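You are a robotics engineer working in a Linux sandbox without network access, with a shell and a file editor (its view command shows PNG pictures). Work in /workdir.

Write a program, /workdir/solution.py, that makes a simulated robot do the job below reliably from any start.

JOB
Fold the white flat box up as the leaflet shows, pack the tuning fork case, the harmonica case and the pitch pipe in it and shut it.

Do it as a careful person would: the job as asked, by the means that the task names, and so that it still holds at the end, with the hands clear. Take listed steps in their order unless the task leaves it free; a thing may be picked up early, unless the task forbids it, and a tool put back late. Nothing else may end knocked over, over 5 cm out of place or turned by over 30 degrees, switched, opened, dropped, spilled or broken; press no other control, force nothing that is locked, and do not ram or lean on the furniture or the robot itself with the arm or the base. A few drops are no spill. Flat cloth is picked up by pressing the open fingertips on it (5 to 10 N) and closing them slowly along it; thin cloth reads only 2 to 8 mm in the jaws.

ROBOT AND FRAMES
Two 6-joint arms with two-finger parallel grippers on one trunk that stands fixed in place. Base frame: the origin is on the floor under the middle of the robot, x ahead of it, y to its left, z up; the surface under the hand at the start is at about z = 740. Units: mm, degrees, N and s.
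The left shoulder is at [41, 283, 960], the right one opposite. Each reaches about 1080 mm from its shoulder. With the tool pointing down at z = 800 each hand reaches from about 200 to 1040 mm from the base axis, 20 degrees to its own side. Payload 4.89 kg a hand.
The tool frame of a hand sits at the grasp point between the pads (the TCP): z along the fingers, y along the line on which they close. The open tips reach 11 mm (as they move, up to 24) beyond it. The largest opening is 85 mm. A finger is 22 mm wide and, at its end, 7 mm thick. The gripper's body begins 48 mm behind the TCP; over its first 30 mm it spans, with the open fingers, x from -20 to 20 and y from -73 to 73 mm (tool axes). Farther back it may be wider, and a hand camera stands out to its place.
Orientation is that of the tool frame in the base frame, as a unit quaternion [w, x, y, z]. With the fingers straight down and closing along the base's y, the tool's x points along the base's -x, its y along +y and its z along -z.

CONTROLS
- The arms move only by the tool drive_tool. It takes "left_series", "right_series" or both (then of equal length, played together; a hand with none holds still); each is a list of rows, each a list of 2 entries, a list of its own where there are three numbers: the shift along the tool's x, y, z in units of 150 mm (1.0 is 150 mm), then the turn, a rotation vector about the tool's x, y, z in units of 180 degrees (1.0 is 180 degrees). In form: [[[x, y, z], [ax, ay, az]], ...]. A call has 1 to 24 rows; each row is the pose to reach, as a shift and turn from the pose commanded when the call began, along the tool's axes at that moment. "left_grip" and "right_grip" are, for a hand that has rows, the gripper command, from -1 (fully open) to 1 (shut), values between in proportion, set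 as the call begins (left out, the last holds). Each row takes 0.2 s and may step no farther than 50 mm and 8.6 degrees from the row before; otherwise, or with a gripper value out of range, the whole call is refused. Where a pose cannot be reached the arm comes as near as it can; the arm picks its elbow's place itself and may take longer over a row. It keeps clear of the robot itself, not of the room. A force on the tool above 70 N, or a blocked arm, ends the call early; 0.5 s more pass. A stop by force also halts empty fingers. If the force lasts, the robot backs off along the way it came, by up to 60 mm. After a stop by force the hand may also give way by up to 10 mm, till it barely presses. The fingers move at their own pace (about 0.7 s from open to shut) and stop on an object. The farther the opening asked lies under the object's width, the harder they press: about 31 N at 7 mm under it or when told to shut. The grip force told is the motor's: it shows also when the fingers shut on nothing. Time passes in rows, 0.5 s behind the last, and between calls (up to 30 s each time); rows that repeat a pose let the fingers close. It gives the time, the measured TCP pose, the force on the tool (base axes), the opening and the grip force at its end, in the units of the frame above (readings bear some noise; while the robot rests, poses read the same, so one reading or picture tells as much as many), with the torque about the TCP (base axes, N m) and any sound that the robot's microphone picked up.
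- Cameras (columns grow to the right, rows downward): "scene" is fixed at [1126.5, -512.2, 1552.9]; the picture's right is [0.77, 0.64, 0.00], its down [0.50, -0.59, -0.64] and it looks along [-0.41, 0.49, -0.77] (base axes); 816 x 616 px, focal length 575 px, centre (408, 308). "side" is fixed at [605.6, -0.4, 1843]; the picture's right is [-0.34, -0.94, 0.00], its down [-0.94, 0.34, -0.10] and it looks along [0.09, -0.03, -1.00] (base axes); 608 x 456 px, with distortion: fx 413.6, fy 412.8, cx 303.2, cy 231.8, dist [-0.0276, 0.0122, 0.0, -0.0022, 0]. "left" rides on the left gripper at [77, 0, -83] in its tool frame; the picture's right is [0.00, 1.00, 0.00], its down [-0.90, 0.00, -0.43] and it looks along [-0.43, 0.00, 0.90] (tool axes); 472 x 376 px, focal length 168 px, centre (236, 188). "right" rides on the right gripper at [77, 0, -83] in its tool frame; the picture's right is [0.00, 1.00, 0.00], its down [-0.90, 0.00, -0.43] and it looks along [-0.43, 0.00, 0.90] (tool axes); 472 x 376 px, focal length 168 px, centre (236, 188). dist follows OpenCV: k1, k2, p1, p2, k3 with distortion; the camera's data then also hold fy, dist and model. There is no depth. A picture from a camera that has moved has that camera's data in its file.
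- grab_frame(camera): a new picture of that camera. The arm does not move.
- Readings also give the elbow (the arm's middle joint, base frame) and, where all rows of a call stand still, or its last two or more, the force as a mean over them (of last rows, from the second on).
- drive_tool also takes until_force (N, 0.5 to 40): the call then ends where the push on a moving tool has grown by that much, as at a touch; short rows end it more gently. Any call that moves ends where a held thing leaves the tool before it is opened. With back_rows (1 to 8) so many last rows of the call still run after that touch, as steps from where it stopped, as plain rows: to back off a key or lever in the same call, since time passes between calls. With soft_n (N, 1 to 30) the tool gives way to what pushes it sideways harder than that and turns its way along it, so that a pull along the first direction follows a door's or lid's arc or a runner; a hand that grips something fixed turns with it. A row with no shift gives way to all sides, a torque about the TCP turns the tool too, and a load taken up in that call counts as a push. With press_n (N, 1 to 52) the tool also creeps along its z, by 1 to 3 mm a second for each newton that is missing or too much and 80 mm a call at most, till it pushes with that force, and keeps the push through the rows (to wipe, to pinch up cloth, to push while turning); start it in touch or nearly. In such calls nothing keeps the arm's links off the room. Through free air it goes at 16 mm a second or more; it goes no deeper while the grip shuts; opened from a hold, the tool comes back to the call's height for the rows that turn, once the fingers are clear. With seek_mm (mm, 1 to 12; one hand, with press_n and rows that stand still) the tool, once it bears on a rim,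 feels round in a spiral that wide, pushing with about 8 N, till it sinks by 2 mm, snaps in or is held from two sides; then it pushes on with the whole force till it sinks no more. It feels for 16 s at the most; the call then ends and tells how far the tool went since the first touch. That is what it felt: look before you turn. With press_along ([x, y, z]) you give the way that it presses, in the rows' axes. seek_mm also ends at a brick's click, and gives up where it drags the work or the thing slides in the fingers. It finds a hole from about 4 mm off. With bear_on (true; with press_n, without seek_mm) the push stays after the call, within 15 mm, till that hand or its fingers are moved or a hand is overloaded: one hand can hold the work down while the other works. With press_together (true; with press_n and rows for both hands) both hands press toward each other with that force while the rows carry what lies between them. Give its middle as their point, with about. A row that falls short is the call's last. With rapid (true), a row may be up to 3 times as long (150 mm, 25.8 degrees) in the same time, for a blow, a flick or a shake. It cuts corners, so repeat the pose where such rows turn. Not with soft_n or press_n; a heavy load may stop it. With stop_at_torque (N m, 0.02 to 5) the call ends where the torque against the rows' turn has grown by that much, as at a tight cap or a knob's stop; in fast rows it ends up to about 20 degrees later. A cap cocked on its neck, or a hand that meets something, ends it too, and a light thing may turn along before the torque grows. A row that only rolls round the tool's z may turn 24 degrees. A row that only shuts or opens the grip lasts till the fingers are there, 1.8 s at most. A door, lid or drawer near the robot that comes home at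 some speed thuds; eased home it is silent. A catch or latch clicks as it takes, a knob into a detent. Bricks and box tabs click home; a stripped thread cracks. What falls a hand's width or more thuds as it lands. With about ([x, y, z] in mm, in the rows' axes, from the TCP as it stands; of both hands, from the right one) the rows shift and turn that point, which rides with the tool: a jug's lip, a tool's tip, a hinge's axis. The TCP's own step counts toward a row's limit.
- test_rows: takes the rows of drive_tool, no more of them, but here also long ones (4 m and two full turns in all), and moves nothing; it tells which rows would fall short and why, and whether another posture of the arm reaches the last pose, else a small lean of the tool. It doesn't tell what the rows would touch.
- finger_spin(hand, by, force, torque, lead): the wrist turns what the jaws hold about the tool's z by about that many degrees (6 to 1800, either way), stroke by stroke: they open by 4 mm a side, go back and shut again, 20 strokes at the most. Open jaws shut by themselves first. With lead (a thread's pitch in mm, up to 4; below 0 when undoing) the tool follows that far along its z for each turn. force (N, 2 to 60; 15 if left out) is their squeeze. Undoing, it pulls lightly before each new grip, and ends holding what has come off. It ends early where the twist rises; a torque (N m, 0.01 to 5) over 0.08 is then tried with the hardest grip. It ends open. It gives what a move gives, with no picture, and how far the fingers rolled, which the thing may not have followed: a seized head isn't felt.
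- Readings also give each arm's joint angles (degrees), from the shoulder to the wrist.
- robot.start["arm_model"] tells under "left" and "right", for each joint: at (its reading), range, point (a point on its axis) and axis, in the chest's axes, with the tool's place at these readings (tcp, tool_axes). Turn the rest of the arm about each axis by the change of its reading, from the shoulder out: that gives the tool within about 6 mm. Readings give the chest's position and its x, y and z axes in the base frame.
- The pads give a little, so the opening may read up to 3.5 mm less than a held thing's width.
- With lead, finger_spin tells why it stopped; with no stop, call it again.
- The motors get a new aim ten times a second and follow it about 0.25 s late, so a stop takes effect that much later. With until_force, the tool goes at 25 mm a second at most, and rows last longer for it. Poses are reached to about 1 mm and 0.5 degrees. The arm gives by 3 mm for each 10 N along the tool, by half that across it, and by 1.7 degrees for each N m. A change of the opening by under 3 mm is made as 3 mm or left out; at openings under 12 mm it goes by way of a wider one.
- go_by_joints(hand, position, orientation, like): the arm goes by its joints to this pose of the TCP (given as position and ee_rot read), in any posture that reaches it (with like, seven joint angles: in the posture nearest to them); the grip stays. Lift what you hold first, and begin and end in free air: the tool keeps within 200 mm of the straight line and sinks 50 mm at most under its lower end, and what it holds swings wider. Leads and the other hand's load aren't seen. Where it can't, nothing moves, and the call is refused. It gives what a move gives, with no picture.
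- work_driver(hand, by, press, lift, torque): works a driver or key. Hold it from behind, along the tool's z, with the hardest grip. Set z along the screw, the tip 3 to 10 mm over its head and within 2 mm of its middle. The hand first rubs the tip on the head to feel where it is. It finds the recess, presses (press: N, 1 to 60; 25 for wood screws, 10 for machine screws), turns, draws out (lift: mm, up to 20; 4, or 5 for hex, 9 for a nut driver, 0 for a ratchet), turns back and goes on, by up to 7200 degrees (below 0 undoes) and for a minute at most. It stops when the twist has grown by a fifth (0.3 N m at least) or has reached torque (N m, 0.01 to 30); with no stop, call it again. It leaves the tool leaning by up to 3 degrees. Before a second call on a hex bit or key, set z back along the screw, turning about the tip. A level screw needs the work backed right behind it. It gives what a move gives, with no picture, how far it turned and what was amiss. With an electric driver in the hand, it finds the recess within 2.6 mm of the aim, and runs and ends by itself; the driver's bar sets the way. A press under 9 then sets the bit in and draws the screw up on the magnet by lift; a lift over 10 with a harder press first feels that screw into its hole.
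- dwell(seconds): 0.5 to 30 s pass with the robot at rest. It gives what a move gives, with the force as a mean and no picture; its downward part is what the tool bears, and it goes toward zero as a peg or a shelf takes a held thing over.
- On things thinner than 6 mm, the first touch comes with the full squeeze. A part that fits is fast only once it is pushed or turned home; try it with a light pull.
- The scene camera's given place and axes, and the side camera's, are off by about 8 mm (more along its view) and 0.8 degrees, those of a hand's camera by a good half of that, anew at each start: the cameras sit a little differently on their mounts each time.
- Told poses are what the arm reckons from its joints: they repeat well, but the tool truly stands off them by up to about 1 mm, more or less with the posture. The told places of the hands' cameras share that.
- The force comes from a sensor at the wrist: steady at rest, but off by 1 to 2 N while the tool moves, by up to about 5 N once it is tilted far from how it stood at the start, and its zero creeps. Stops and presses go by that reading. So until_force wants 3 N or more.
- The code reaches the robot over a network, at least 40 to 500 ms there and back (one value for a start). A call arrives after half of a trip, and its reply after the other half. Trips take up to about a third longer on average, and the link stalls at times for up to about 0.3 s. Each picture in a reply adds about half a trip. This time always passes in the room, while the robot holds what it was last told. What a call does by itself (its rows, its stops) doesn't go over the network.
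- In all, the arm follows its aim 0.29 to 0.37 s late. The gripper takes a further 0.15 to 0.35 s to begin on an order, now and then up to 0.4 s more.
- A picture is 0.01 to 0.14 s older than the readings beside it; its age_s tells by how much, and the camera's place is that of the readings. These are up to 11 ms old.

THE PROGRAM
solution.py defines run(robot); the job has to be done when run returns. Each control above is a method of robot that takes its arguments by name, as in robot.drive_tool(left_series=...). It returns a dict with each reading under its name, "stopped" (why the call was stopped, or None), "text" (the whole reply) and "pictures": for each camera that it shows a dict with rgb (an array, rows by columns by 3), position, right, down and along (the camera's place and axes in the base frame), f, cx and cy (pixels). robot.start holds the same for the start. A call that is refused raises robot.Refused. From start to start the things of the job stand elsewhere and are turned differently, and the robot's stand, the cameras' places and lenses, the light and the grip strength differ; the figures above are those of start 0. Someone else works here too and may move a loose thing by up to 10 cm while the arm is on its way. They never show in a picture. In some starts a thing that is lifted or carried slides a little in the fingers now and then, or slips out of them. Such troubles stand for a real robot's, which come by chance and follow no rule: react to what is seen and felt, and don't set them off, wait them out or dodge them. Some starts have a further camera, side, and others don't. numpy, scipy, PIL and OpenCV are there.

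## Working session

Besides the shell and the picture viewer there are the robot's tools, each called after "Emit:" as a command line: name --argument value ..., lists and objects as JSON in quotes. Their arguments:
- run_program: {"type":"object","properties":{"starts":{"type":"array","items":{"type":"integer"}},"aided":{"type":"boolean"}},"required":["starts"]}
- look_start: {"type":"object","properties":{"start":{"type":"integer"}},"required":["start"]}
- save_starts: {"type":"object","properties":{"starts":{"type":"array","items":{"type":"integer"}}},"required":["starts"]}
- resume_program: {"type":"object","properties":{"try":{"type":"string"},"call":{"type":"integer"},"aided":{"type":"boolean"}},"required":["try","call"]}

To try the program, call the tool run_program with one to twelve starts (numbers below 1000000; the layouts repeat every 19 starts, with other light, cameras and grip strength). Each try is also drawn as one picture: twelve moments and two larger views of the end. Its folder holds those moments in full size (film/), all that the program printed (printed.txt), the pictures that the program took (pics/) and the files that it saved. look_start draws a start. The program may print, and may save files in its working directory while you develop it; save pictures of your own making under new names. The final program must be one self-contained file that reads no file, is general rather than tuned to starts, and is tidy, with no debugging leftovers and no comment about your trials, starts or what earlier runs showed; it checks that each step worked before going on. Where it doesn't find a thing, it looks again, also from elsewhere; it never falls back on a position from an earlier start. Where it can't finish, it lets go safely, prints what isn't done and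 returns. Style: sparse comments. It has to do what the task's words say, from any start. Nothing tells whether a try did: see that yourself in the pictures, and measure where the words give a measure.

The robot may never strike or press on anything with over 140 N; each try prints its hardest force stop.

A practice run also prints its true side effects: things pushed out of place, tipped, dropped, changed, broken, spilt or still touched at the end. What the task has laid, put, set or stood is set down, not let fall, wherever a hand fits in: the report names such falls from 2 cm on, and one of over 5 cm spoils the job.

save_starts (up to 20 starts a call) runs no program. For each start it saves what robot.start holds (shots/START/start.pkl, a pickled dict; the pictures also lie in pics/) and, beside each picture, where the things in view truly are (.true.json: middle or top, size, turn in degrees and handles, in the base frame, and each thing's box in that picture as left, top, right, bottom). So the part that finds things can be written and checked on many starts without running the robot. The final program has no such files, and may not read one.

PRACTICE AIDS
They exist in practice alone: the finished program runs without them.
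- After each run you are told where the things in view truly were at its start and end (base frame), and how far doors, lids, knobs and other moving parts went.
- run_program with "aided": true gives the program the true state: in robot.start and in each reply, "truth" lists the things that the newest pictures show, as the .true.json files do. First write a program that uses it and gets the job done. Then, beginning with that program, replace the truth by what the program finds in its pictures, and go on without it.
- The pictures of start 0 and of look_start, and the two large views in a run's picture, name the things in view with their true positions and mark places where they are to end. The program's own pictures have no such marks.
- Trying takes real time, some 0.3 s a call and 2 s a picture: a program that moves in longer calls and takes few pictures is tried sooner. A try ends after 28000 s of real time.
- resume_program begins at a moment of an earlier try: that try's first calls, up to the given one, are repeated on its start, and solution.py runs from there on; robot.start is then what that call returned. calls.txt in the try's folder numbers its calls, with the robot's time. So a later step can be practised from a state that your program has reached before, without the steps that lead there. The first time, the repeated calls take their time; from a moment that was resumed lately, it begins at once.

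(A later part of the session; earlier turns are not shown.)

```bash
cd /workdir; cat dev/p2.py
```

```text
# ---------------------------------------------------------------- shapes

# Edges of the box's u > 0 half as chains of (u, v) corners, with their height; None breaks a chain.
OUTLINE = {
    'front': (CARD, [(0, -183.6), (33, -183.6), None, (39, -186.5), (68, -186.5), None, (74, -183.6),
                     (91, -183.6), (93.8, -146)]),
    'side': (CARD, [(103, -139), (133, -139), (143, -119), (143, -82), None, (144.7, -75), (144.7, 75), None,
                    (143, 82), (143, 113), (135, 129)]),
    'wing': (CARD, [(111, 145.5), (118, 153), (132, 178), (132, 260), (97, 274.4)]),
    'flap': (CARD, [(86, 287), (76, 322), (0, 322)]),
    'back wall': (CARD, [(96, 90), (96, 129.6)]),
    'rim': (49.6, [(0, -82.9), (88, -82.9), None, (95.1, -72), (95.1, 72)]),
    'ear': (46.0, [(99, -118), (99, -90)]),
    'shut': (50.0, [(0, -82.9), (88, -82.9), None, (96, -72), (96, 72), None, (88, 83), (0, 83)]),
}
# Half-planes (|u|, v, limit) round the flat blank.
BLANK = np.array([(1, 0, 145), (0, -1, 187), (0, 1, 322), (0.77, -0.64, 191), (0.8, 0.6, 262)])
# The standing leaflet, from the middle of its foot.
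LEAFLET_EDGES = np.array([(0, v, 0, -1, 0) for v in range(-207, 208, 18)]
                         + [(z * 0.56, sign * 215, z, 0, sign) for sign in (-1, 1) for z in range(12, 121, 12)])
LEAFLET_BODY = np.array([(u, v, z) for z in range(0, 280, 15) for v in range(-215, 216, 10)
                         for u in np.linspace(z * 0.56, 260 - z * 0.35, 8)])
OPEN_BOX = np.array([point for t, z in product(np.linspace(-1, 1, 33), (10, 25, 40, 50)) for point in
                     [(96 * t, -77, z), (96, 80 * t, z), (-96, 80 * t, z), (68 + 28 * t, 78, z), (28 * t - 68, 78, z),
                      (92, 210 + 62 * t, z * 0.8), (-92, 210 + 62 * t, z * 0.8), (80 * t, 283 + z * 0.43, z * 0.66)]])


def both(*names):
    return set(product(names, (-1, 1)))


def edge_points(height, corners, mirror=1, spacing=6.0):
    """Rows of (u, v, z, outward u, outward v) along a chain of corners."""
    rows = []
    for a, b in zip(corners, corners[1:]):
        if a and b:
            a, b = vec(*a), vec(*b)
            length = np.linalg.norm(b - a)
            along = (b - a) / length
            rows += [[*(a + along * t), height, along[1], -along[0]]
                     for t in np.linspace(3, length - 3, max(2, int(length / spacing)))]
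    return np.array(rows) * [mirror, 1, 1, mirror, 1]


def box_edges(parts):
    return np.vstack([edge_points(*OUTLINE[name], sign) for name, sign in sorted(parts)])


def faces(view, frame, edges):
    """Which edge points belong to upright faces that are turned to the camera."""
    return ((frame.local(view.place()[0])[:2] - edges[:, :2]) * edges[:, 3:]).sum(axis=1) > 0


def off_blank(points, box):
    """About how far each point lies outside the flat blank."""
    u, v, _ = box.local(points).T
    return (np.column_stack([np.abs(u), v]) @ BLANK[:, :2].T - BLANK[:, 2]).max(axis=1)


def hand_clearance(pose, opening, obstacles):
    tip = tip_reach(opening)
    balls = [(-15, 0, -100, 42), (80, 0, -97, 22), (0, 0, -170, 45), (0, 0, -240, 55)]
    for sign in (-1, 1):
        balls += [(x, sign * (opening / 2 + 3.5), tip - z, 5) for x in (-7, 0, 7) for z in (5, 15)]
        balls += [(0, sign * (opening / 2 + 7), tip - 35, 13), (0, sign * (opening / 4 + 33), -48, 21)]
    balls = np.array(balls)
    centres = pose[0] + balls[:, :3] @ pose[1].T
    return (np.linalg.norm(obstacles[:, None] - centres, axis=2) - balls[:, 3]).min()


# ---------------------------------------------------------------- vision

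def disc(size):
    return cv2.getStructuringElement(cv2.MORPH_ELLIPSE, (size, size))


class View:
    """A hand camera's picture. A mount is the camera's shift (mm), its turn (degrees) and an edge bias (pixels)."""

    def __init__(self, hand, picture, tool, width, mounts):
        self.hand, self.tool, self.width, self.mounts = hand, tool, width, mounts
        self.told = vec(*picture['position'])
        self.told_axes = np.column_stack([picture[key] for key in ('right', 'down', 'along')])
        self.focal, self.centre = picture['f'], vec(picture['cx'], picture['cy']) - 0.5
        self.rgb = cv2.GaussianBlur(np.asarray(picture['rgb'], np.float32), (0, 0), 0.6)
        self.channels = {}

    def place(self, mount=None):
        mount = self.mounts[self.hand] if mount is None else mount
        turn = Rotation.from_rotvec(np.radians(mount[3:6])).as_matrix()
        return self.told + self.told_axes @ mount[:3], self.told_axes @ turn

    def project(self, points):
        origin, axes = self.place()
        p = (points - origin) @ axes
        return p[..., :2] / np.maximum(p[..., 2:], 1) * self.focal + self.centre

    def cast(self, pixels, heights, mount=None):
        """Where the rays through pixels meet heights above the table."""
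        origin, axes = self.place(mount)
        rays = np.column_stack([(pixels - self.centre) / self.focal, np.ones(len(pixels))]) @ axes.T
        return origin + rays * ((TABLE + heights - origin[2]) / rays[:, 2])[:, None]

    def read(self, name, points):
        """A channel's values at a grid of points; NaN outside the picture and on the hand's own fingers."""
        if name not in self.channels:
            hidden = self._fingers()
            colours = np.moveaxis(self.rgb / np.median(self.rgb[~hidden], axis=0), 2, 0) + 0.08
            self.channels[name] = np.where(hidden, np.nan, self._filter(name, *colours)).astype(np.float32)
        pixels = np.clip(self.project(points), -9, 9999).astype(np.float32)
        return cv2.remap(self.channels[name], pixels, None, cv2.INTER_LINEAR, borderValue=float('nan'))

    def _filter(self, name, r, g, b):
        light = np.log((r + g + b) / 3)
        if name == 'light':
            return light
        if name == 'grey':
            return light + 3 * np.log(b / g)
        if name == 'busy':
            detail = cv2.GaussianBlur(np.abs(light - cv2.GaussianBlur(light, (0, 0), 1.5)), (0, 0), 1) * 4
            coloured = np.maximum(self._filter('red', r, g, b), self._filter('blue', r, g, b)) > 0.35
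            coloured = cv2.morphologyEx(np.uint8(coloured), cv2.MORPH_OPEN, disc(3))
            return np.where(cv2.dilate(coloured, disc(9)), 0, detail)
        tint = np.log(b / r) if name == 'blue' else np.log(r / g) - 1.5 * np.maximum(np.log(g / b), 0)
        return cv2.morphologyEx(np.clip(tint, 0, 0.4), cv2.MORPH_CLOSE, disc(7))

    def _fingers(self):
        mask, tip, half = np.zeros(self.rgb.shape[:2], np.uint8), tip_reach(self.width), self.width / 2
        slices = [(tip + 1, 13, half - 1, half + 9), (tip - 20, 13, half - 1, half + 13),
                  (tip - 38, 17, half - 4, half + 24), (-48, 21, 0, 68), (-75, 42, 0, 76)]
        for sign in (-1, 1):
            rings = [[(x, sign * y, z) for x in (-depth, depth) for y in (inner, outer)]
                     for z, depth, inner, outer in slices]
            for a, b in zip(rings, rings[1:]):
                pixels = self.project(self.tool[0] + np.array(a + b) @ self.tool[1].T)
                cv2.fillConvexPoly(mask, cv2.convexHull(np.int32(pixels)), 1)
        return cv2.dilate(mask, np.ones((7, 7), np.uint8)) > 0


def search(views, name, edges, low, high, yaws, cell=5.0, gap=10.0, avoid=()):
    """The score (up to 1) and the pose on a grid at which the channel best steps down across the edges."""
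    pad = int(np.linalg.norm(edges[:, :2], axis=1).max() / cell) + 2
    nx, ny = (np.subtract(high, low) / cell).astype(int) + 1
    x, y = np.meshgrid(low[0] + cell * np.arange(-pad, nx + pad), low[1] + cell * np.arange(-pad, ny + pad),
                       indexing='ij')
    barred = sum((np.hypot(x - p[0], y - p[1])[pad:-pad, pad:-pad] < 30 for p in avoid), 0)
    steps = {}

    def step(height, bearing):
        if (height, bearing) not in steps:
            grid = np.dstack([x, y, np.full_like(x, TABLE + height)])
            out = vec(cos(bearing), sin(bearing), 0) * gap
            drop = np.array([view.read(name, grid - out) - view.read(name, grid + out) for view in views])
            steps[height, bearing] = (np.nansum(np.clip(drop / 0.3, -1, 1), axis=0)
                                      / np.maximum(np.isfinite(drop).sum(axis=0), 1))
        return steps[height, bearing]

    best = -np.inf, None
    for yaw in yaws:
        cells = np.rint(edges[:, :2] @ Frame((0, 0), yaw).axes[:2, :2].T / cell).astype(int) + pad
        bearings = np.rint((np.degrees(np.arctan2(edges[:, 4], edges[:, 3])) + yaw) / 22.5) % 16 * 22.5
        score = np.mean([step(z, bearing)[i:i + nx, j:j + ny]
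                         for (i, j), z, bearing in zip(cells, edges[:, 2], bearings)], axis=0) - barred
        i, j = np.unravel_index(score.argmax(), score.shape)
        if score[i, j] > best[0]:
            best = score[i, j], Frame(vec(*low) + cell * vec(i, j), yaw)
    return best


def trace(view, name, frame, edges, span):
    """For each edge point: the pixel of the channel's steepest drop across it, that drop, and pixels per mm."""
    points, outward = frame.place(edges), edges[:, 3:5] @ frame.axes[:, :2].T
    scale = np.linalg.norm(view.project(points + outward) - view.project(points), axis=1)
    pitch = np.clip(0.25 / np.maximum(scale, 1e-3), 0.1, 1.2)
    reach = np.ceil(span / pitch)[:, None] + 2
    offsets = np.arange(-reach.max() - 6, reach.max() + 7)
    profile = view.read(name, points[:, None] + outward[:, None] * (pitch[:, None] * offsets)[..., None])
    drop, offsets = profile[:, :-8] - profile[:, 8:], offsets[4:-4]
    inside = np.abs(offsets) <= reach
    visible = (np.isfinite(drop) | ~inside).all(axis=1) & (scale > 0.25)
    drop = np.nan_to_num(drop)
    peak = np.where(inside, drop * (1 - 0.3 * np.abs(offsets) / reach), -1).argmax(axis=1)
    top = drop[np.arange(len(drop)), peak]
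    weight = np.maximum(drop - top[:, None] / 2, 0) * (np.abs(offsets - offsets[peak][:, None]) <= 8)
    shift = weight @ offsets / (weight.sum(axis=1) + 1e-9) * pitch
    return view.project(points + outward * shift[:, None]), np.where(visible, top, np.nan), scale


def fit(views, name, edges, frame, spans=(8, 4, 2), mounts=None, slack=1.0):
    """Refines a pose on the pictures' edges; gives the share of visible edge points that agree, and the pose.

    edges is an array or a function of (view, frame). With mounts, those are refined too.
    """
    leeway = np.array([50, 50, 20] + ([6, 6, 6, 0.5, 0.5, 0.5, 0.3] * 2 if mounts else []))
    for span in spans:
        found, visible = [], 0
        for view in views:
            model = edges(view, frame) if callable(edges) else edges
            pixels, drop, scale = trace(view, name, frame, model, span)
            good = drop > 0.07
            found.append((view, pixels[good], model[good], scale[good]))
            visible += np.isfinite(drop).sum()
        if sum(len(pixels) for _, pixels, _, _ in found) < 12:
            return 0.0, frame

        def moved(x):
            return Frame(frame.o[:2] + x[:2], frame.heading + x[2], frame.side)

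        def misses(x):
            pose, errors = moved(x), []
            for view, pixels, model, scale in found:
                mount = x[3:].reshape(2, 7)[HANDS.index(view.hand)] if mounts else view.mounts[view.hand]
                seen = pose.local(view.cast(pixels, model[:, 2], mount))
                errors.append(((seen[:, :2] - model[:, :2]) * model[:, 3:5]).sum(axis=1) * scale - mount[6])
            return np.concatenate(errors)

        start = np.concatenate([np.zeros(3)] + [mounts[hand] for hand in HANDS if mounts])
        best = least_squares(lambda x: np.r_[misses(x), x / leeway * 0.3], start, loss='cauchy',
                             f_scale=max(0.4 * slack ** 2, span / 8), x_scale=leeway).x
        agreeing = (np.abs(misses(best)) < slack).sum()
        frame = moved(best)
        if mounts:
            mounts.update(zip(HANDS, best[3:].reshape(2, 7)))
    return agreeing / visible, frame


def table_edge(views, box):
    """The x of the table's near edge, where the floor gives way to the lighter, greyer top; None if unseen."""
    x, y = np.meshgrid(np.arange(300., 780), np.arange(-480., 481, 8), indexing='ij')
    grid = np.dstack([x, y, np.full_like(x, TABLE)])
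    bare = off_blank(grid.reshape(-1, 3), box).reshape(x.shape) > 15
    shades = np.hstack([np.where(bare, view.read('grey', grid), np.nan) for view in views])
    steps, x = shades[12:] - shades[:-12], x[6:-6, 0]
    score = np.nansum(np.clip(steps, -0.25, 0.25), axis=1) / np.maximum(np.isfinite(steps).sum(axis=1), 40)
    weight = np.maximum(score - score.max() / 2, 0) * (np.abs(x - x[score.argmax()]) < 15)
    return weight @ x / weight.sum() if score.max() > 0.15 else None


class Item:
    """A thing to pack: its size, the channel it stands out in, and its spot and turn in the box."""

    def __init__(self, name, size, channel, spot, turn=0, bevel=0.0):
        self.name, self.channel, self.spot, self.turn, self.bevel = name, channel, spot, turn, bevel
        self.length, self.width, self.height = size
        self.round = self.length == self.width
        self.frame, self.base, self.sure = None, 0.0, False

    def outline(self, height):
        u, v = self.length / 2, self.width / 2
        if self.round:
            return np.array([(u * cos(a), u * sin(a), height, cos(a), sin(a)) for a in range(0, 360, 12)])
        return edge_points(height, [(-u, -v), (u, -v), (u, v), (-u, v), (-u, -v)], spacing=4)

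    def points(self):
        return self.frame.place(self.outline(self.base + self.height))

    def is_at(self, frame, distance, angle):
        turned = 0 if self.round else abs(half_turn(self.frame.heading - frame.heading))
        return np.linalg.norm(self.frame.o - frame.o) < distance and turned < angle

    def is_packed(self, box):
        return self.sure and self.base < 12 and self.is_at(box.shifted(*self.spot), 6, 6)

    def silhouette(self, view, frame, base):
        edges = self.outline(base + self.height - self.bevel)
        edges[:, :2] -= edges[:, 3:] * self.bevel
        edges[faces(view, frame, edges), 2] = base + self.bevel
        return edges

    def spot_in(self, views, low, high, avoid=()):
        yaws = [0] if self.round else range(-90, 90, 6)
        return search(views, self.channel, self.outline(self.height)[::2], low, high, yaws, gap=12, avoid=avoid)

    def measure(self, view, floor):
        """Finds the item's place and how high it lies in a close view; False if it isn't there."""
        low, high = self.frame.o[:2] - 130, self.frame.o[:2] + 130
        rough = self.spot_in([view], low, high)[1]

        def match(base):
            if self.round:
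                rim = self.outline(base + self.height)
                ring = np.vstack([rim, rim * [0.88, 0.88, 1, -1, -1]])
                return search([view], 'light', ring, low, high, [0], cell=1.3, gap=1.5)
            return search([view], self.channel, self.silhouette(view, rough, base), rough.o[:2] - 24,
                          rough.o[:2] + 24, rough.heading + np.arange(-9, 10, 3), cell=2.0, gap=3.0)

        matches = {base: match(base) for base in floor + np.arange(0, 43, 7)}
        base = max(matches, key=lambda b: matches[b][0] - 0.004 * b)
        score, frame = matches[base]
        if score < 0.4:
            return False
        if self.round:
            dial = self.outline(base + self.height) * [0.88, 0.88, 1, -1, -1]
            frame = fit([view], 'light', dial, frame, (2, 1.5))[1]
        else:
            frame = fit([view], self.channel, lambda *where: self.silhouette(*where, base), frame, (5, 4),
                        slack=2.5)[1]
        self.frame, self.base = frame, base
        return True
```

```bash
cd /workdir; sed -n 1,360p dev/p3.py
```

```text
# ---------------------------------------------------------------- the job

# Places of the two hands for a look over the whole table: x, |y|, z and the wrist's lean.
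LOOKOUTS = [(640, 240, 1080, -10), (560, 170, 1040, 0), (720, 340, 1080, -18), (700, 140, 1010, 0)]


def home(hand):
    return vec(600, 330 * OUTWARD[hand], 960), BASE.hand()


class Job:
    def __init__(self, robot):
        self.arms = Arms(robot)
        self.mounts = {hand: np.zeros(7) for hand in HANDS}
        self.items = [Item('tuning fork case', (132, 30, 20), 'red', (-14, 52), bevel=1.0),
                      Item('harmonica case', (108, 34, 24), 'blue', (-31, -26)),
                      Item('pitch pipe', (54, 54, 18), 'busy', (54, 2), turn=-25)]
        self.parts = both('front', 'side', 'wing', 'flap')
        self.box = self.leaflet = self.edge = None
        self.front_hand = self.lid_hand = self.carrier = None

    def steps(self):
        return [('find the box and the things', self.survey), ('make room to fold', self.make_room),
                ('fold the sides', self.fold_sides), ('fold the ears', self.fold_ears),
                ('fold the front wall', self.fold_front), ('lock the inner wall', self.lock_front),
                ('fold the wings and the flap', self.fold_lid_edges), ('pack the things', self.pack),
                ('raise the back wall', self.raise_back), ('shut the lid', self.shut)]

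    # Getting about

    def rise(self, height=85):
        self.arms.move({hand: self.over(hand, pose, height)[:1] for hand, pose in self.arms.aim.items()})

    def over(self, hand, pose, height=85):
        """The way up, across and down to a pose."""
        start, top = self.arms.aim[hand], TABLE + height + 24
        return [(vec(*p[:2], max(p[2], top)), axes) for p, axes in (start, pose)] + [pose]

    def station(self, poses, grip):
        """Brings both hands to the box, each from its own end."""
        self.rise()
        ways = {}
        for hand, pose in poses.items():
            up, across, down = self.over(hand, pose)
            back = self.box.dir(0, -45 if hand == self.front_hand else 45)
            ways[hand] = [(up[0] + back, up[1]), (across[0] + back, across[1]), across, down]
        self.arms.move(ways, grip=grip)

    def go_home(self, hands=HANDS):
        hands = [hand for hand in hands if np.linalg.norm(self.arms.aim[hand][0] - home(hand)[0]) > 10]
        if hands:
            self.arms.move({hand: self.over(hand, home(hand))[::2] for hand in hands})

    def holding(self, hand, u, v, lean):
        return tip_pose(self.box.at(u, v, 8), self.box.hand(lean=(0, -lean if hand == self.front_hand else lean)))

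    def let_go(self):
        arms = self.arms
        try:
            if self.carrier:
                arms.go(self.carrier, arms.shifted(self.carrier, -UP * 100), step=4, until_force=6)
            arms.move({hand: [arms.aim[hand]] for hand in HANDS}, grip={hand: arms.width(hand) + 18 for hand in HANDS})
            arms.move({hand: [arms.shifted(hand, -arms.aim[hand][1][:, 2] * 50)] for hand in HANDS}, step=15)
            self.rise(200)
            self.go_home()
        except (Failed, arms.robot.Refused) as trouble:
            print('Could not withdraw the hands:', trouble)

    # Looking

    def view(self, hand):
        picture = self.arms.robot.grab_frame(camera=hand)['pictures'][hand]
        return View(hand, picture, self.arms.pose(hand), self.arms.width(hand), self.mounts)

    def look_from(self, poses):
        if any(self.arms.aim[hand][0][2] < TABLE + 105 for hand in HANDS):
            self.rise()
        self.arms.move({hand: [pose] for hand, pose in poses.items()}, grip=dict.fromkeys(HANDS, OPEN))
        return [self.view(hand) for hand in HANDS]

    def look_wide(self, attempt=0):
        x, y, z, lean = LOOKOUTS[attempt % len(LOOKOUTS)]
        return self.look_from({hand: (vec(x, y * OUTWARD[hand], z), BASE.hand(lean=(lean, 0))) for hand in HANDS})

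    def look_at_box(self, v=115, yaw=0, height=175):
        x, y, _ = self.box.at(0, v)
        return self.look_from({hand: (vec(min(x + 20, 750), y + 155 * out, TABLE + height),
                                      BASE.hand((-cos(yaw), out * sin(yaw)))) for hand, out in OUTWARD.items()})

    def search_box(self, views, yaws, side=1):
        edges = box_edges(self.parts)[::2] * [1, side, 1, 1, side]
        score, frame = search(views, 'light', edges, (480, -350), (1000, 350), yaws)
        flipped = abs(frame.heading - half_turn(frame.heading)) > 90
        return score, Frame(frame.o, half_turn(frame.heading), -side if flipped else side)

    def survey(self):
        """Finds the blank, corrects the cameras' mounts on its outline, then finds everything else."""
        outline = box_edges(self.parts)
        for attempt in range(len(LOOKOUTS)):
            self.mounts.update({hand: np.zeros(7) for hand in HANDS})
            views = self.look_wide(attempt)
            score, box = self.search_box(views, range(-180, 180, 3))
            if score < 0.45:
                continue
            self.box = fit(views, 'light', outline, box, (14, 8), self.mounts)[1]
            for yaw in (80, -55, 0):
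                views += self.look_at_box(60, yaw)
            agreement, self.box = fit(views, 'light', outline, self.box, (12, 8, 4, 2), self.mounts)
            for view in views:
                view.channels.clear()
            self.edge = table_edge(views, self.box)
            if agreement > 0.85 and self.edge:
                break
        else:
            raise Failed('the flat box or the edge of the table was not seen')
        self.front_hand, self.lid_hand = ('right', 'left')[::self.box.side]
        score, leaflet = search(views, 'light', LEAFLET_EDGES, (self.edge + 280, -400), (1200, 400), range(-30, 31, 3))
        self.leaflet = leaflet if score > 0.5 else Frame((self.edge + 380, 0), 0)
        for item in self.items:
            self.spot(item, views[:2])
        for item in self.items:
            self.locate(item)

    def relocate(self):
        """Measures the box afresh on the edges that it has in its present state."""
        def edges(view, frame):
            rows = box_edges(self.parts)
            return rows[(rows[:, 2] == CARD) | ~faces(view, frame, rows)]

        for attempt in range(4):
            if attempt:
                views = self.look_wide(attempt - 1)
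                box = self.search_box(views, self.box.heading + np.arange(-30, 31, 3), self.box.side)[1]
                agreement, box = fit(views, 'light', edges, box, (14, 8, 4), slack=1.5)
                self.box = box if agreement > 0.5 else self.box
            views = self.look_at_box()
            agreement, box = fit(views, 'light', edges, self.box, (12, 6, 3), slack=1.5)
            if agreement > 0.6:
                self.box = box
                return views
        raise Failed('the box was not seen')

    def shows(self, views, parts):
        """The share of the parts' edges that is seen where the box's pose puts them."""
        drops = np.concatenate([trace(view, 'light', self.box, box_edges(parts), 5)[1] for view in views])
        return (drops > 0.15).sum() / max(np.isfinite(drops).sum(), 1)

    # Finding and moving the things

    def spot(self, item, views, avoid=()):
        score, frame = item.spot_in(views, (self.edge - 10, -620), (1120, 620), avoid)
        item.frame, item.base = frame if score > 0.4 else None, 0.0

    def locate(self, item):
        """Hovers over the item until it is seen right under the hand; gives that hand, its axes and its opening."""
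        empty, looks = [], 0
        for _ in range(10):
            if item.frame is None:
                self.go_home()
                self.spot(item, self.look_wide(looks), empty)
                looks += 1
                continue
            before = item.frame
            hand, axes, opening = self.plan_grasp(item)
            hover = before.at(0, 0, item.base + 12) - axes[:, 2] * 85, axes
            if self.clearance(hover, opening, []) > 0:
                near = np.linalg.norm(self.arms.aim[hand][0] - hover[0]) < 130
                self.go_home([other for other in HANDS if other != hand or not near])
                self.arms.go(hand, hover, grip=opening)
                if item.measure(self.view(hand), CARD if off_blank(before.o[None], self.box) < 0 else 0.0):
                    item.sure = item.is_at(before, 20, 15)
                    if item.sure:
                        return self.plan_grasp(item)
                    continue
            empty = empty[-1:] + [before.o] if looks else []
            item.frame = None
        raise Failed(f'the {item.name} was not found')

    def clearance(self, pose, opening, others):
        obstacles = [self.leaflet.place(LEAFLET_BODY)] + [other.points() for other in others]
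        if ('rim', 1) in self.parts:
            obstacles.append(self.box.place(OPEN_BOX))
        return hand_clearance(pose, opening, np.vstack(obstacles))

    def others(self, item):
        return [other for other in self.items if other is not item and other.frame]

    def reach(self, point):
        """The hand for a point, the bearing from its shoulder and the lean that the distance asks for."""
        hand = 'left' if point[1] > 0 else 'right'
        x, y = point[:2] - vec(41, 283 * OUTWARD[hand])
        return hand, np.degrees(np.arctan2(y, x)), np.clip((np.hypot(x, y) - 885) / 4.3, 0, 45)

    def plan_grasp(self, item):
        hand, bearing, lean = self.reach(item.frame.o)
        headings = [half_turn(item.frame.heading)]
        if item.round:
            headings = [bearing] if lean > 3 else range(-90, 91, 15)
        options = []
        for heading, margin in product(headings, (26, 18, 11)):
            axes = Frame((0, 0), bearing).hand((-cos(heading - bearing), -sin(heading - bearing)), (-lean, 0))
            room = self.clearance(self.grasp_pose(item, axes), item.width + margin, self.others(item))
            options.append((min(room, 5) + 0.2 * min(room, 30) + 0.25 * margin - 0.02 * abs(heading),
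                            axes, item.width + margin))
        return hand, *max(options, key=lambda option: option[0])[1:]

    def grasp_pose(self, item, axes):
        return tip_pose(item.frame.at(0, 0, item.base + 5) + axes[:, 2] * vec(8, 8, 0), axes, item.width)

    def take(self, item, hand, axes, opening):
        """Grips the item, also if it has come to lie on its side; False if it was missed."""
        arms, position = self.arms, self.grasp_pose(item, axes)[0]
        hover = position - axes[:, 2] * 70, axes
        arms.go(hand, hover, (position - axes[:, 2] * 32, axes), step=25, grip=opening)
        arms.go(hand, (position, axes), step=5, until_force=6)
        if arms.grip(hand, item.width - 8) < item.width - 4:
            arms.grip(hand, item.height - 8)
        if item.height - 4 < arms.width(hand) < item.width + 8:
            return True
        arms.grip(hand, opening)
        arms.go(hand, hover, step=25)
        return False

    def bring(self, hand, pose, height):
        """Carries the load to a pose and lowers it till it touches; False if it slipped out on the way."""
        arms, (position, axes), width = self.arms, pose, self.arms.width(hand)
        if arms.go(hand, *self.over(hand, (position + UP * 30, axes), height), step=30, carrying=True):
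            arms.go(hand, (position - UP * 8, axes), step=3, until_force=8, carrying=True)
        return not arms.told('left the tool') and arms.width(hand) > width - 4

    def carry(self, item, grasp, goal, height):
        """Moves the item to a tool pose, or back if something is in its way there, and notes where to look for it."""
        arms, hand, item.sure = self.arms, grasp[0], False
        if not self.take(item, *grasp):
            return
        self.carrier, pick = hand, arms.pose(hand)
        held = self.bring(hand, goal, height + item.base)
        if held and arms.pose(hand)[0][2] > goal[0][2] + 10 and item.base < 7:
            held = self.bring(hand, pick, height)
            for other in self.items:
                other.sure = False
        position, axes = arms.pose(hand)
        x, y, _ = axes @ pick[1].T @ item.frame.dir(1, 0)
        item.frame = Frame(position + axes @ pick[1].T @ (item.frame.o - pick[0]), np.degrees(np.arctan2(y, x)))
        item.base, self.carrier = 0.0, None
        if held:
            arms.grip(hand, arms.width(hand) + 7)
            arms.go(hand, arms.shifted(hand, -axes[:, 2] * 75), step=30)
        else:
            arms.go(hand, self.over(hand, arms.aim[hand], 75)[0])

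    def awkward(self, points):
        middle = points.mean(axis=0)
        return self.reach(middle)[2] > 0 or self.leaflet.local(middle)[0] > -40

    def in_way(self, points, route):
        return (off_blank(points, route[-1]).min() < 38
                or min(off_blank(points, frame).min() for frame in route) < 12)

    def put_aside(self, item, grasp, route):
        """Moves a thing to a free place in easy reach on its side of the box."""
        points, others = item.points(), np.vstack([other.points() for other in self.others(item)] + [np.zeros((1, 3))])
        options = []
        for x, y in product(np.arange(self.edge + 85, 880, 20), range(240, 451, 15)):
            shift = vec(x, y * OUTWARD[grasp[0]], TABLE - item.base) - item.frame.o
            moved = points + shift
            if not (self.awkward(moved + vec(50, 0, 0)) or self.in_way(moved, route)):
                gap = np.linalg.norm(moved[:, None, :2] - others[:, :2], axis=2).min()
                room = min(gap, 55) + min(off_blank(moved, route[-1]).min(), 55)
                options.append((room - 0.05 * np.linalg.norm(shift), shift))
        if not options:
            raise Failed(f'there is no free place for the {item.name}')
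        position, axes = self.grasp_pose(item, grasp[1])
        shift = max(options, key=lambda option: option[0])[1]
        self.carry(item, grasp, (position + shift, axes), 66 if ('rim', 1) in self.parts else 40)

    def pack(self):
        self.relocate()
        for _ in range(24):
            box = self.box
            item = next((item for item in self.items if not item.is_packed(box)), None)
            if item is None:
                return
            grasp = self.locate(item)
            if item.is_packed(box):
                self.relocate()
            elif self.awkward(item.points()):
                self.put_aside(item, grasp, [box])
            else:
                axes = box.hand((-cos(item.turn), -sin(item.turn)))
                self.carry(item, grasp, tip_pose(box.at(*item.spot, CARD + 5), axes, item.width), 66)
        raise Failed('the things do not come to lie in their places')

    # Sliding the blank to the table's edge, where a finger gets under the near panels

    def route_to(self, y):
        box, x = self.box, self.edge + 103
        return [Frame((box.o[0] + (x - box.o[0]) * t, box.o[1] + (y - box.o[1]) * max(0, t - 0.4) / 0.6),
                      box.heading * (1 - t), box.side) for t in np.linspace(0, 1, 11)]

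    def make_room(self):
        foot = self.leaflet.place(LEAFLET_BODY[LEAFLET_BODY[:, 2] == 0])

        def cost(route):
            return (sum(self.in_way(item.points(), route) for item in self.items)
                    + 5 * (min(off_blank(foot, frame).min() for frame in route[2:]) < 8)
                    + abs(route[-1].o[1] - self.box.o[1]) / 1000)

        for _ in range(12):
            self.go_home()
            self.relocate()
            route = min((self.route_to(y * self.box.side) for y in range(-110, -9, 10)), key=cost)
            item = next((item for item in self.items if self.in_way(item.points(), route)), None)
            du, dv, _ = self.box.o - route[-1].o
            if item:
                grasp = self.locate(item)
                if self.in_way(item.points(), route):
                    self.put_aside(item, grasp, route)
                    self.locate(item)
            elif abs(du) > 6 or abs(dv) > 15 or abs(self.box.heading) > 1.5:
                self.drag(route)
            elif self.things_stayed():
                return
        raise Failed('the box does not get to the edge of the table')

    def things_stayed(self):
        views = self.look_wide()
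        strays = [item for item in self.items if np.linalg.norm(
            item.spot_in(views, item.frame.o[:2] - 130, item.frame.o[:2] + 130)[1].o - item.frame.o) > 30]
        for item in strays:
            self.locate(item)
            self.go_home()
        return not any(self.in_way(item.points(), [self.box]) for item in strays)

    def drag(self, route):
        arms, ways = self.arms, {}
        for hand, u, v, lean in ((self.front_hand, 0, -15, -12), (self.lid_hand, 20, 230, 12)):
            ways[hand] = [tip_pose(frame.at(u, v, 6), frame.hand(lean=(-8, lean))) for frame in route]
        arms.move({hand: self.over(hand, way[0])[1:] for hand, way in ways.items()}, grip=dict.fromkeys(HANDS, 0))
        arms.move({hand: [arms.aim[hand]] * 6 for hand in HANDS}, press_n=12)
        for hand, way in ways.items():
            start, z = way[0][0], arms.aim[hand][0][2]
            # The pads creep on the card, so the fingers go a little farther than the blank should.
            stretch = 1.12 + 5 / max(np.linalg.norm(way[-1][0] - start), 4)
            ways[hand] = [(vec(*(start + (p - start) * stretch)[:2], z), axes) for p, axes in way[1:]]
        arms.move(ways, step=8, press_n=12)
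        arms.move({hand: [arms.shifted(hand, UP * 30)] for hand in HANDS}, step=15)
        self.box = route[-1]

    # Folding

    def fold(self, hand, hinge, inward, length, hold, top=178, push=18, radii=None, below=10):
        """Folds a flat panel about its hinge while the other hand holds the blank down.

        Gives how far the blank gave way, and whether the finger felt the panel both half way and at the top.
        """
        arms, box = self.arms, self.box
        holder = self.lid_hand if hand == self.front_hand else self.front_hand
```

```bash
cd /workdir; sed -n 361,700p dev/p3.py
```

```text
        axes = box.hand((-1, 0) if inward[0] else (0, -inward[1]))
        hinge, inward = box.at(*hinge), box.dir(*inward)
        first, second = radii or (length, length)

        def outside(z):
            return tip_pose(hinge - inward * (length + 6) + UP * z, axes, 0, inward)

        def arc(radius, angle):
            return inward * radius * (1 - cos(angle)) + UP * radius * sin(angle)

        def behind(angle):
            radius, drop = (length, below) if angle <= 90 else (length - below, 0)
            return tip_pose(hinge - inward * (radius * cos(angle) + HALF * sin(angle))
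                            + UP * (HALF + radius * sin(angle) - HALF * cos(angle) - drop), axes, 0, inward)

        self.station({holder: self.holding(holder, *hold), hand: outside(4)}, {holder: 0, hand: 0})
        arms.press(holder, 40, bear_on=True)
        unloaded = arms.force(hand)
        arms.go(hand, arms.shifted(hand, -UP * 7), step=2, until_force=4)
        level = arms.aim[hand][0][2]

        # Friction on the panel's edge breaks the crease; a second, lower bite then lifts it.
        arms.go(hand, *[arms.shifted(hand, -UP * (1.5 + max(0, -inward[0]) * push * 0.15))] * 6,
                press_n=push, along=inward)
        gave = np.clip((arms.pose(hand)[0] - outside(0)[0]) @ inward - 6, -3, 8)
        origin = vec(*arms.aim[hand][0][:2], level)
        angles = 5, 10, 15, 20, 25, 30, 34, 38, 38, 32, 26, 21, 17
        arms.go(hand, *[(origin + arc(first, angle), axes) for angle in angles], press_n=push, along=inward)
        hinge = hinge + inward * gave
        arms.go(hand, arms.shifted(hand, -inward * 8), outside(10), outside(3), step=10)
        arms.press(hand, 7, inward, rows=5)
        angles = np.linspace(np.degrees(np.arcsin(10 / second)), 50, int(second / 8) + 2)
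        origin = arms.aim[hand][0] - arc(second, angles[0])
        arms.go(hand, *[(origin + arc(second, angle), axes) for angle in angles[1:]], press_n=8, along=inward)
        felt = [np.linalg.norm(arms.force(hand) - unloaded)]

        far = top > 150
        arms.go(hand, *map(behind, [*np.linspace(58, top, 13 if far else 6), top, top]), step=20)
        felt.append(np.linalg.norm(arms.force(hand) - unloaded))
        arms.go(hand, *map(behind, np.linspace(top, 65 if far else 40, 6)[1:]))
        return gave, min(felt) > 2

    def fold_panel(self, name, *panel, **options):
        for _ in range(3):
            folded = self.fold(*panel, **options)[1]
            self.relocate()
            if folded:
                return
        raise Failed(f'{name} does not come up')

    def fold_sides(self):
        for sign in (-1, 1):
            self.parts.remove(('side', sign))
            self.fold_panel('a side', self.front_hand, (sign * 96.5, -25), (-sign, 0), 48.2, (-sign * 45, 30, 25))

    def fold_ear(self, end, sign):
        """Sweeps an ear inwards with one finger; a back ear is then pinched flat to its side, which is felt."""
        arms, box, opening = self.arms, self.box, 50
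        hand, holder = (self.front_hand, self.lid_hand)[::-end]
        axes, hinge = box.hand((0, end)), box.at(sign * 96.5, end * 78.3, 22)

        def behind(angle):
            along, out = box.dir(-sign * sin(angle), end * cos(angle)), box.dir(sign * cos(angle), end * sin(angle))
            point = hinge + along * 38 + out * (HALF + 4.5 * abs(cos(angle)) + 11 * abs(sin(angle)))
            return tip_pose(point + box.dir(sign, 0) * (opening / 2 + 3.5), axes, opening)

        hold = self.holding(holder, 0, -end * 30, 22)
        if np.linalg.norm(arms.aim[holder][0] - hold[0]) > 25:
            self.station({holder: hold, hand: behind(-65)}, {holder: 0, hand: opening})
            arms.press(holder, 20, bear_on=True)
        else:
            arms.go(hand, *self.over(hand, behind(-65), 60), grip=opening)
        astride = tip_pose(hinge + box.dir(-sign * (2 if end > 0 else 16.5), -end * 35), axes, opening)
        arms.go(hand, *map(behind, np.linspace(-50, 118, 12)), astride)
        if end < 0:
            arms.grip(hand, 36)
            arms.go(hand, *map(behind, (118, 95, 75)), (behind(75)[0] + UP * 42, axes), step=20, grip=opening)
            return True
        pinched = arms.grip(hand, 0)
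        arms.grip(hand, 24)
        arms.go(hand, arms.shifted(hand, UP * 42), step=15)
        return pinched > 5

    def fold_ears(self):
        for end in (-1, 1):
            signs = [-1, 1]
            for _ in range(3):
                missed = [sign for sign in signs if not self.fold_ear(end, sign)]
                views = self.relocate()
                signs = missed if end > 0 else [sign for sign in signs if self.shows(views, [('ear', sign)]) > 0.7]
                if not signs:
                    break
            else:
                raise Failed('an ear does not fold in')

    def fold_front(self):
        """Creases the front wall, then pinches the narrow strip above it and creases that."""
        arms, hand = self.arms, self.front_hand

        def pinch(wall, strip, back=0):
            box = self.box
            point = (box.at(0, -81.5, HALF) + box.dir(0, -cos(wall), sin(wall)) * 48.2
                     + box.dir(0, -cos(wall + strip), sin(wall + strip)) * (2.5 + tip_reach(0) + back))
            return point, box.hand(lean=(0, wall + strip - 90))

        self.parts -= both('front')
        for _ in range(3):
            gave = self.fold(hand, (0, -81.5), (0, 1), 102.1, (0, 62, 38),
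                             top=98, push=22, radii=(56, 82), below=20)[0]
            self.box = self.box.shifted(0, gave - 1)
            arms.go(hand, arms.shifted(hand, self.box.dir(0, -25, 35)), pinch(42, 10, 70), grip=46)
            arms.go(hand, pinch(42, 10), step=15)
            if arms.grip(hand, 0) > 1.5:
                break
            self.relocate()
        else:
            raise Failed('the front wall does not come up')
        arms.go(hand, pinch(41, 35), pinch(40, 65), pinch(36, 97), step=10)
        arms.go(hand, pinch(38, 70), pinch(40, 48), step=10)
        arms.grip(hand, 26)
        arms.go(hand, pinch(40, 48, 70))
        self.box = self.box.shifted(0, -1)

    def nudge(self, *places, **options):
        """Leads the outer corner of the front hand's shut fingertips through (v, z, lean) places."""
        poses = []
        for v, z, *lean in places:
            axes = self.box.hand((0, -1), (0, sum(lean)))
            poses.append((self.box.at(0, v, z) - axes @ vec(11, 0, tip_reach(0)), axes))
        self.arms.go(self.front_hand, *poses, **options)
        return self.arms.force(self.front_hand) @ self.box.axes

    def roll_in(self):
        """Pushes the front wall upright and rolls the inner wall over it and down."""
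        over = [(-84, 69), (-72, 57), (-68, 50), (-59, 50), (-52, 48)]
        self.nudge((-190, 110), (-180, 73), grip=0)
        self.nudge((-140, 73), (-107, 77), *over, step=7)
        for _ in range(5):
            self.nudge((-70, 58), (-84, 69), (-90, 71), step=7)
            self.nudge(*over, step=6)
            if self.nudge((-49, 41), step=6)[2] < 14 and self.nudge((-51, 31, 3), step=6)[2] < 18:
                return
        raise Failed('the inner wall jams')

    def latch(self):
        """Draws the inner wall against the front wall and presses it down till its tabs click."""
        arms, hand = self.arms, self.front_hand
        self.nudge((-52, 18, 6), (-54, 5.5, 6), step=6)
        arms.press(self.lid_hand, 52, bear_on=True)
        self.nudge((-62, 5, 6), (-68, 5, 6), (-74, 5.5, 6), (-79, 6, 6), step=3)
        for v in (-82, -85, -88, -91):
            if self.nudge((v, 6, 6), step=1.5)[1] > 28 or arms.clicks > 1:
                break
        self.nudge((-66, 8, 6), (-62, 62), step=15)
        self.nudge((-84, 62), (-84, 55))
        for force in (15, 25, 35, 45):
            arms.press(hand, force)
            standing = arms.pose(hand)[0][2] > TABLE + 65
            if arms.clicks > 1 or not standing:
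                break
        self.nudge((-84, 85))
        return standing

    def lock_front(self):
        arms, holder = self.arms, self.lid_hand
        arms.clicks = 0
        for clicks in (2, 2, 1):
            self.roll_in()
            if self.latch() and arms.clicks >= clicks:
                self.parts |= both('rim', 'back wall')
                self.relocate()
                return
            self.relocate()
            arms.go(holder, *self.over(holder, self.holding(holder, 0, 62, 38)), grip=0)
            arms.press(holder, 40, bear_on=True)
        raise Failed('the tabs do not click home')

    def fold_lid_edges(self):
        for _ in range(3):
            if self.box.at(-132, 225)[0] < self.edge - 8:
                break
            self.drag(self.route_to(self.box.o[1]))
            self.relocate()
        for sign in (-1, 1):
            self.parts.remove(('wing', sign))
            self.fold_panel('a wing', self.lid_hand, (sign * 92, 225), (-sign, 0), 40, (-sign * 40, 170, 20))
        self.parts -= both('flap')
        self.fold_panel('the flap', self.lid_hand, (0, 282.6), (0, -1), 39.4, (0, 150, 20), top=115)

    # Shutting

    def lid_point(self, back, lid, along, out=0.0):
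        """A point along the lid and out from its outer face, for the angles of the back wall and the lid."""
        box, angle = self.box, back + lid
        return (box.at(0, 81.5 + 48.1 * cos(back), HALF + 48.1 * sin(back))
                + box.dir(0, cos(angle), sin(angle)) * along + box.dir(0, sin(angle), -cos(angle)) * out)

    def on_wall(self):
        return tip_pose(self.box.at(0, -78.1, 18), self.box.hand(), 10)

    def on_lid(self, lid, along):
        """One open finger on the lid, which leaves the other one behind the back wall."""
        box = self.box
        axes = box.hand(lean=(0, 25))
        front = -np.sign(axes[:, 1] @ box.dir(0, 1))
        return corner_pose(self.lid_point(90, lid, along, HALF), axes, box.dir(0, cos(lid), sin(lid)), OPEN,
                           (front * 42.5, front * 49.5))

    def before_box(self, v, z, lean=25):
        return corner_pose(self.box.at(0, v, z), self.box.hand(lean=(0, -lean)), self.box.dir(0, -1))

    def raise_back(self):
        """Holds the front wall and lifts the lid by its flap, which creases the back wall."""
        arms, holder, hand = self.arms, self.front_hand, self.lid_hand

        def on_flap(back, flap, out=0):
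            axes = self.box.hand(lean=(0, 90 - back - flap))
            return self.lid_point(back, 0, 153) - axes[:, 2] * (tip_reach(3) + 21 + out), axes

        for _ in range(3):
            self.station({holder: self.on_wall(), hand: on_flap(0, 57, 35)}, {holder: 30, hand: 42})
            arms.go(hand, on_flap(0, 57), step=15)
            arms.move({h: [arms.aim[h]] for h in HANDS}, grip=dict.fromkeys(HANDS, 0))
            if arms.width(holder) > 6 and arms.width(hand) > 1.5:
                break
            arms.move({h: [arms.aim[h]] for h in HANDS}, grip=dict.fromkeys(HANDS, 30))
            self.relocate()
        else:
            raise Failed('the flap or the front wall was missed')
        arms.go(hand, *[on_flap(back, 57 - back * 0.42) for back in np.linspace(0, 72, 12)[1:]])
        lifted = arms.width(hand) > 1.5
        arms.go(hand, on_flap(60, 42), on_flap(48, 55), on_flap(38, 66))
        arms.grip(hand, 30)
        arms.go(hand, on_flap(38, 66, 45))
        if not lifted:
            raise Failed('the flap slipped from the fingers')

    def swing_lid_up(self):
        """Gets under the raised lid and pushes it upright."""
        arms, box, hand = self.arms, self.box, self.lid_hand

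        def under(v, z, lean=36):
            return corner_pose(box.at(0, v, z), box.hand((0, 1), (0, lean)), box.dir(0, 1), sides=(0,))

        arms.go(hand, under(320, 170, 20), under(310, 19), grip=0)
        arms.go(hand, *[under(81.5 + 180 * cos(angle), 180 * sin(angle)) for angle in range(6, 55, 8)], step=20)
        start, end = arms.aim[hand][1], box.hand(lean=(0, 25))
        spin, way = Rotation.from_matrix(start.T @ end).as_rotvec(), []
        for t in np.linspace(0, 1, 7)[1:]:
            axes, angle = start @ Rotation.from_rotvec(spin * t).as_matrix(), 54 + 14 * t
            way.append((box.at(0, 90.5 + 178 * cos(angle), 178 * sin(angle) - 4) - axes[:, 2] * tip_reach(0), axes))
        arms.go(hand, *way, step=20)
        arms.go(hand, arms.shifted(hand, end[:, 2] * 20), grip=OPEN, step=4)

    def lower_lid(self):
        arms, holder, hand = self.arms, self.front_hand, self.lid_hand
        arms.go(hand, self.on_lid(2, 110), self.on_lid(10, 98), self.on_lid(18, 88), step=15)
        arms.grip(holder, 26)
        arms.go(holder, arms.shifted(holder, UP * 45), arms.shifted(holder, self.box.dir(0, -70, 45)))
        arms.go(holder, *[self.before_box(v, z, 60) for v, z in ((-110, 60), (-95, 38), (-84, 38))], grip=0)
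        arms.go(hand, *[self.on_lid(lid, max(78, 95.2 - lid * 0.4)) for lid in range(24, 73, 6)], step=10)
        arms.go(holder, self.before_box(-130, 45, 55), self.before_box(-130, 110, 35))

    def tuck_flap(self):
        """Pushes the flap behind the front wall as the lid comes down; a flap on top of the wall is felt."""
        arms, pusher, hand, at = self.arms, self.front_hand, self.lid_hand, self.before_box
        unloaded = arms.force(hand)[2]
        for extra in (0, 2, 4):
            arms.go(pusher, at(-105, 100), at(-92, 88))
            arms.go(pusher, at(-80, 79), at(-70, 73), at(-61.5 + extra, 70), step=5)
            arms.move({hand: [self.on_lid(75, 77.2), self.on_lid(79, 76)],
                       pusher: [at(-62.5 + extra, 66), at(-64 + extra, 62)]}, step=3)
            arms.go(pusher, at(-84, 64), at(-90, 95), step=10)
            if arms.force(hand)[2] - unloaded < 6:
                return
            arms.go(hand, self.on_lid(70, 78), step=5)
        raise Failed('the flap does not go in')

    def press_lid(self):
        arms, pusher, hand, at = self.arms, self.front_hand, self.lid_hand, self.before_box
        arms.go(pusher, at(-48, 95), at(-48, 86))
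        arms.go(pusher, at(-48, 44), step=3, until_force=14)
        arms.press(pusher, 25)
        down = arms.pose(pusher)[0][2] < at(-48, 60)[0][2]
        arms.go(pusher, at(-48, 100), step=10)
        arms.go(pusher, at(-150, 130))
        arms.go(hand, arms.shifted(hand, self.box.dir(0, 8, 10)), arms.shifted(hand, self.box.dir(0, 15, 70)), step=10)
        arms.go(hand, arms.shifted(hand, self.box.dir(0, 80, 130)))
        return down

    def is_shut(self):
        def edges(view, frame):
            rows = box_edges(both('shut'))
            return rows[~faces(view, frame, rows)]

        self.arms.robot.dwell(seconds=3)
        views = self.look_at_box(v=0, height=260)
        agreement, box = fit(views, 'light', edges, self.box, (10, 6, 4), slack=2)
        return agreement > 0.75 and np.linalg.norm(box.o - self.box.o) < 15

    def shut(self):
        arms, holder, hand = self.arms, self.front_hand, self.lid_hand
        self.swing_lid_up()
        for attempt in range(3):
            if attempt:
                position, axes = self.on_lid(2, 110)
                behind = position + self.box.dir(0, 90), axes
                arms.move({holder: self.over(holder, self.on_wall(), 150), hand: self.over(hand, behind, 230)},
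                          grip={holder: 30, hand: OPEN})
                arms.grip(holder, 0)
            self.lower_lid()
            self.tuck_flap()
            if self.press_lid() & self.is_shut():
                self.go_home()
                return
        raise Failed('the lid does not stay shut')


def run(robot):
    job = Job(robot)
    steps = job.steps()
    for index, (_, step) in enumerate(steps):
        try:
            step()
        except (Failed, robot.Refused) as trouble:
            print(f'Stopped: {trouble}. Not done:', ', '.join(name for name, _ in steps[index:]))
            job.let_go()
            return
    print('The box is folded, packed and shut.')
```

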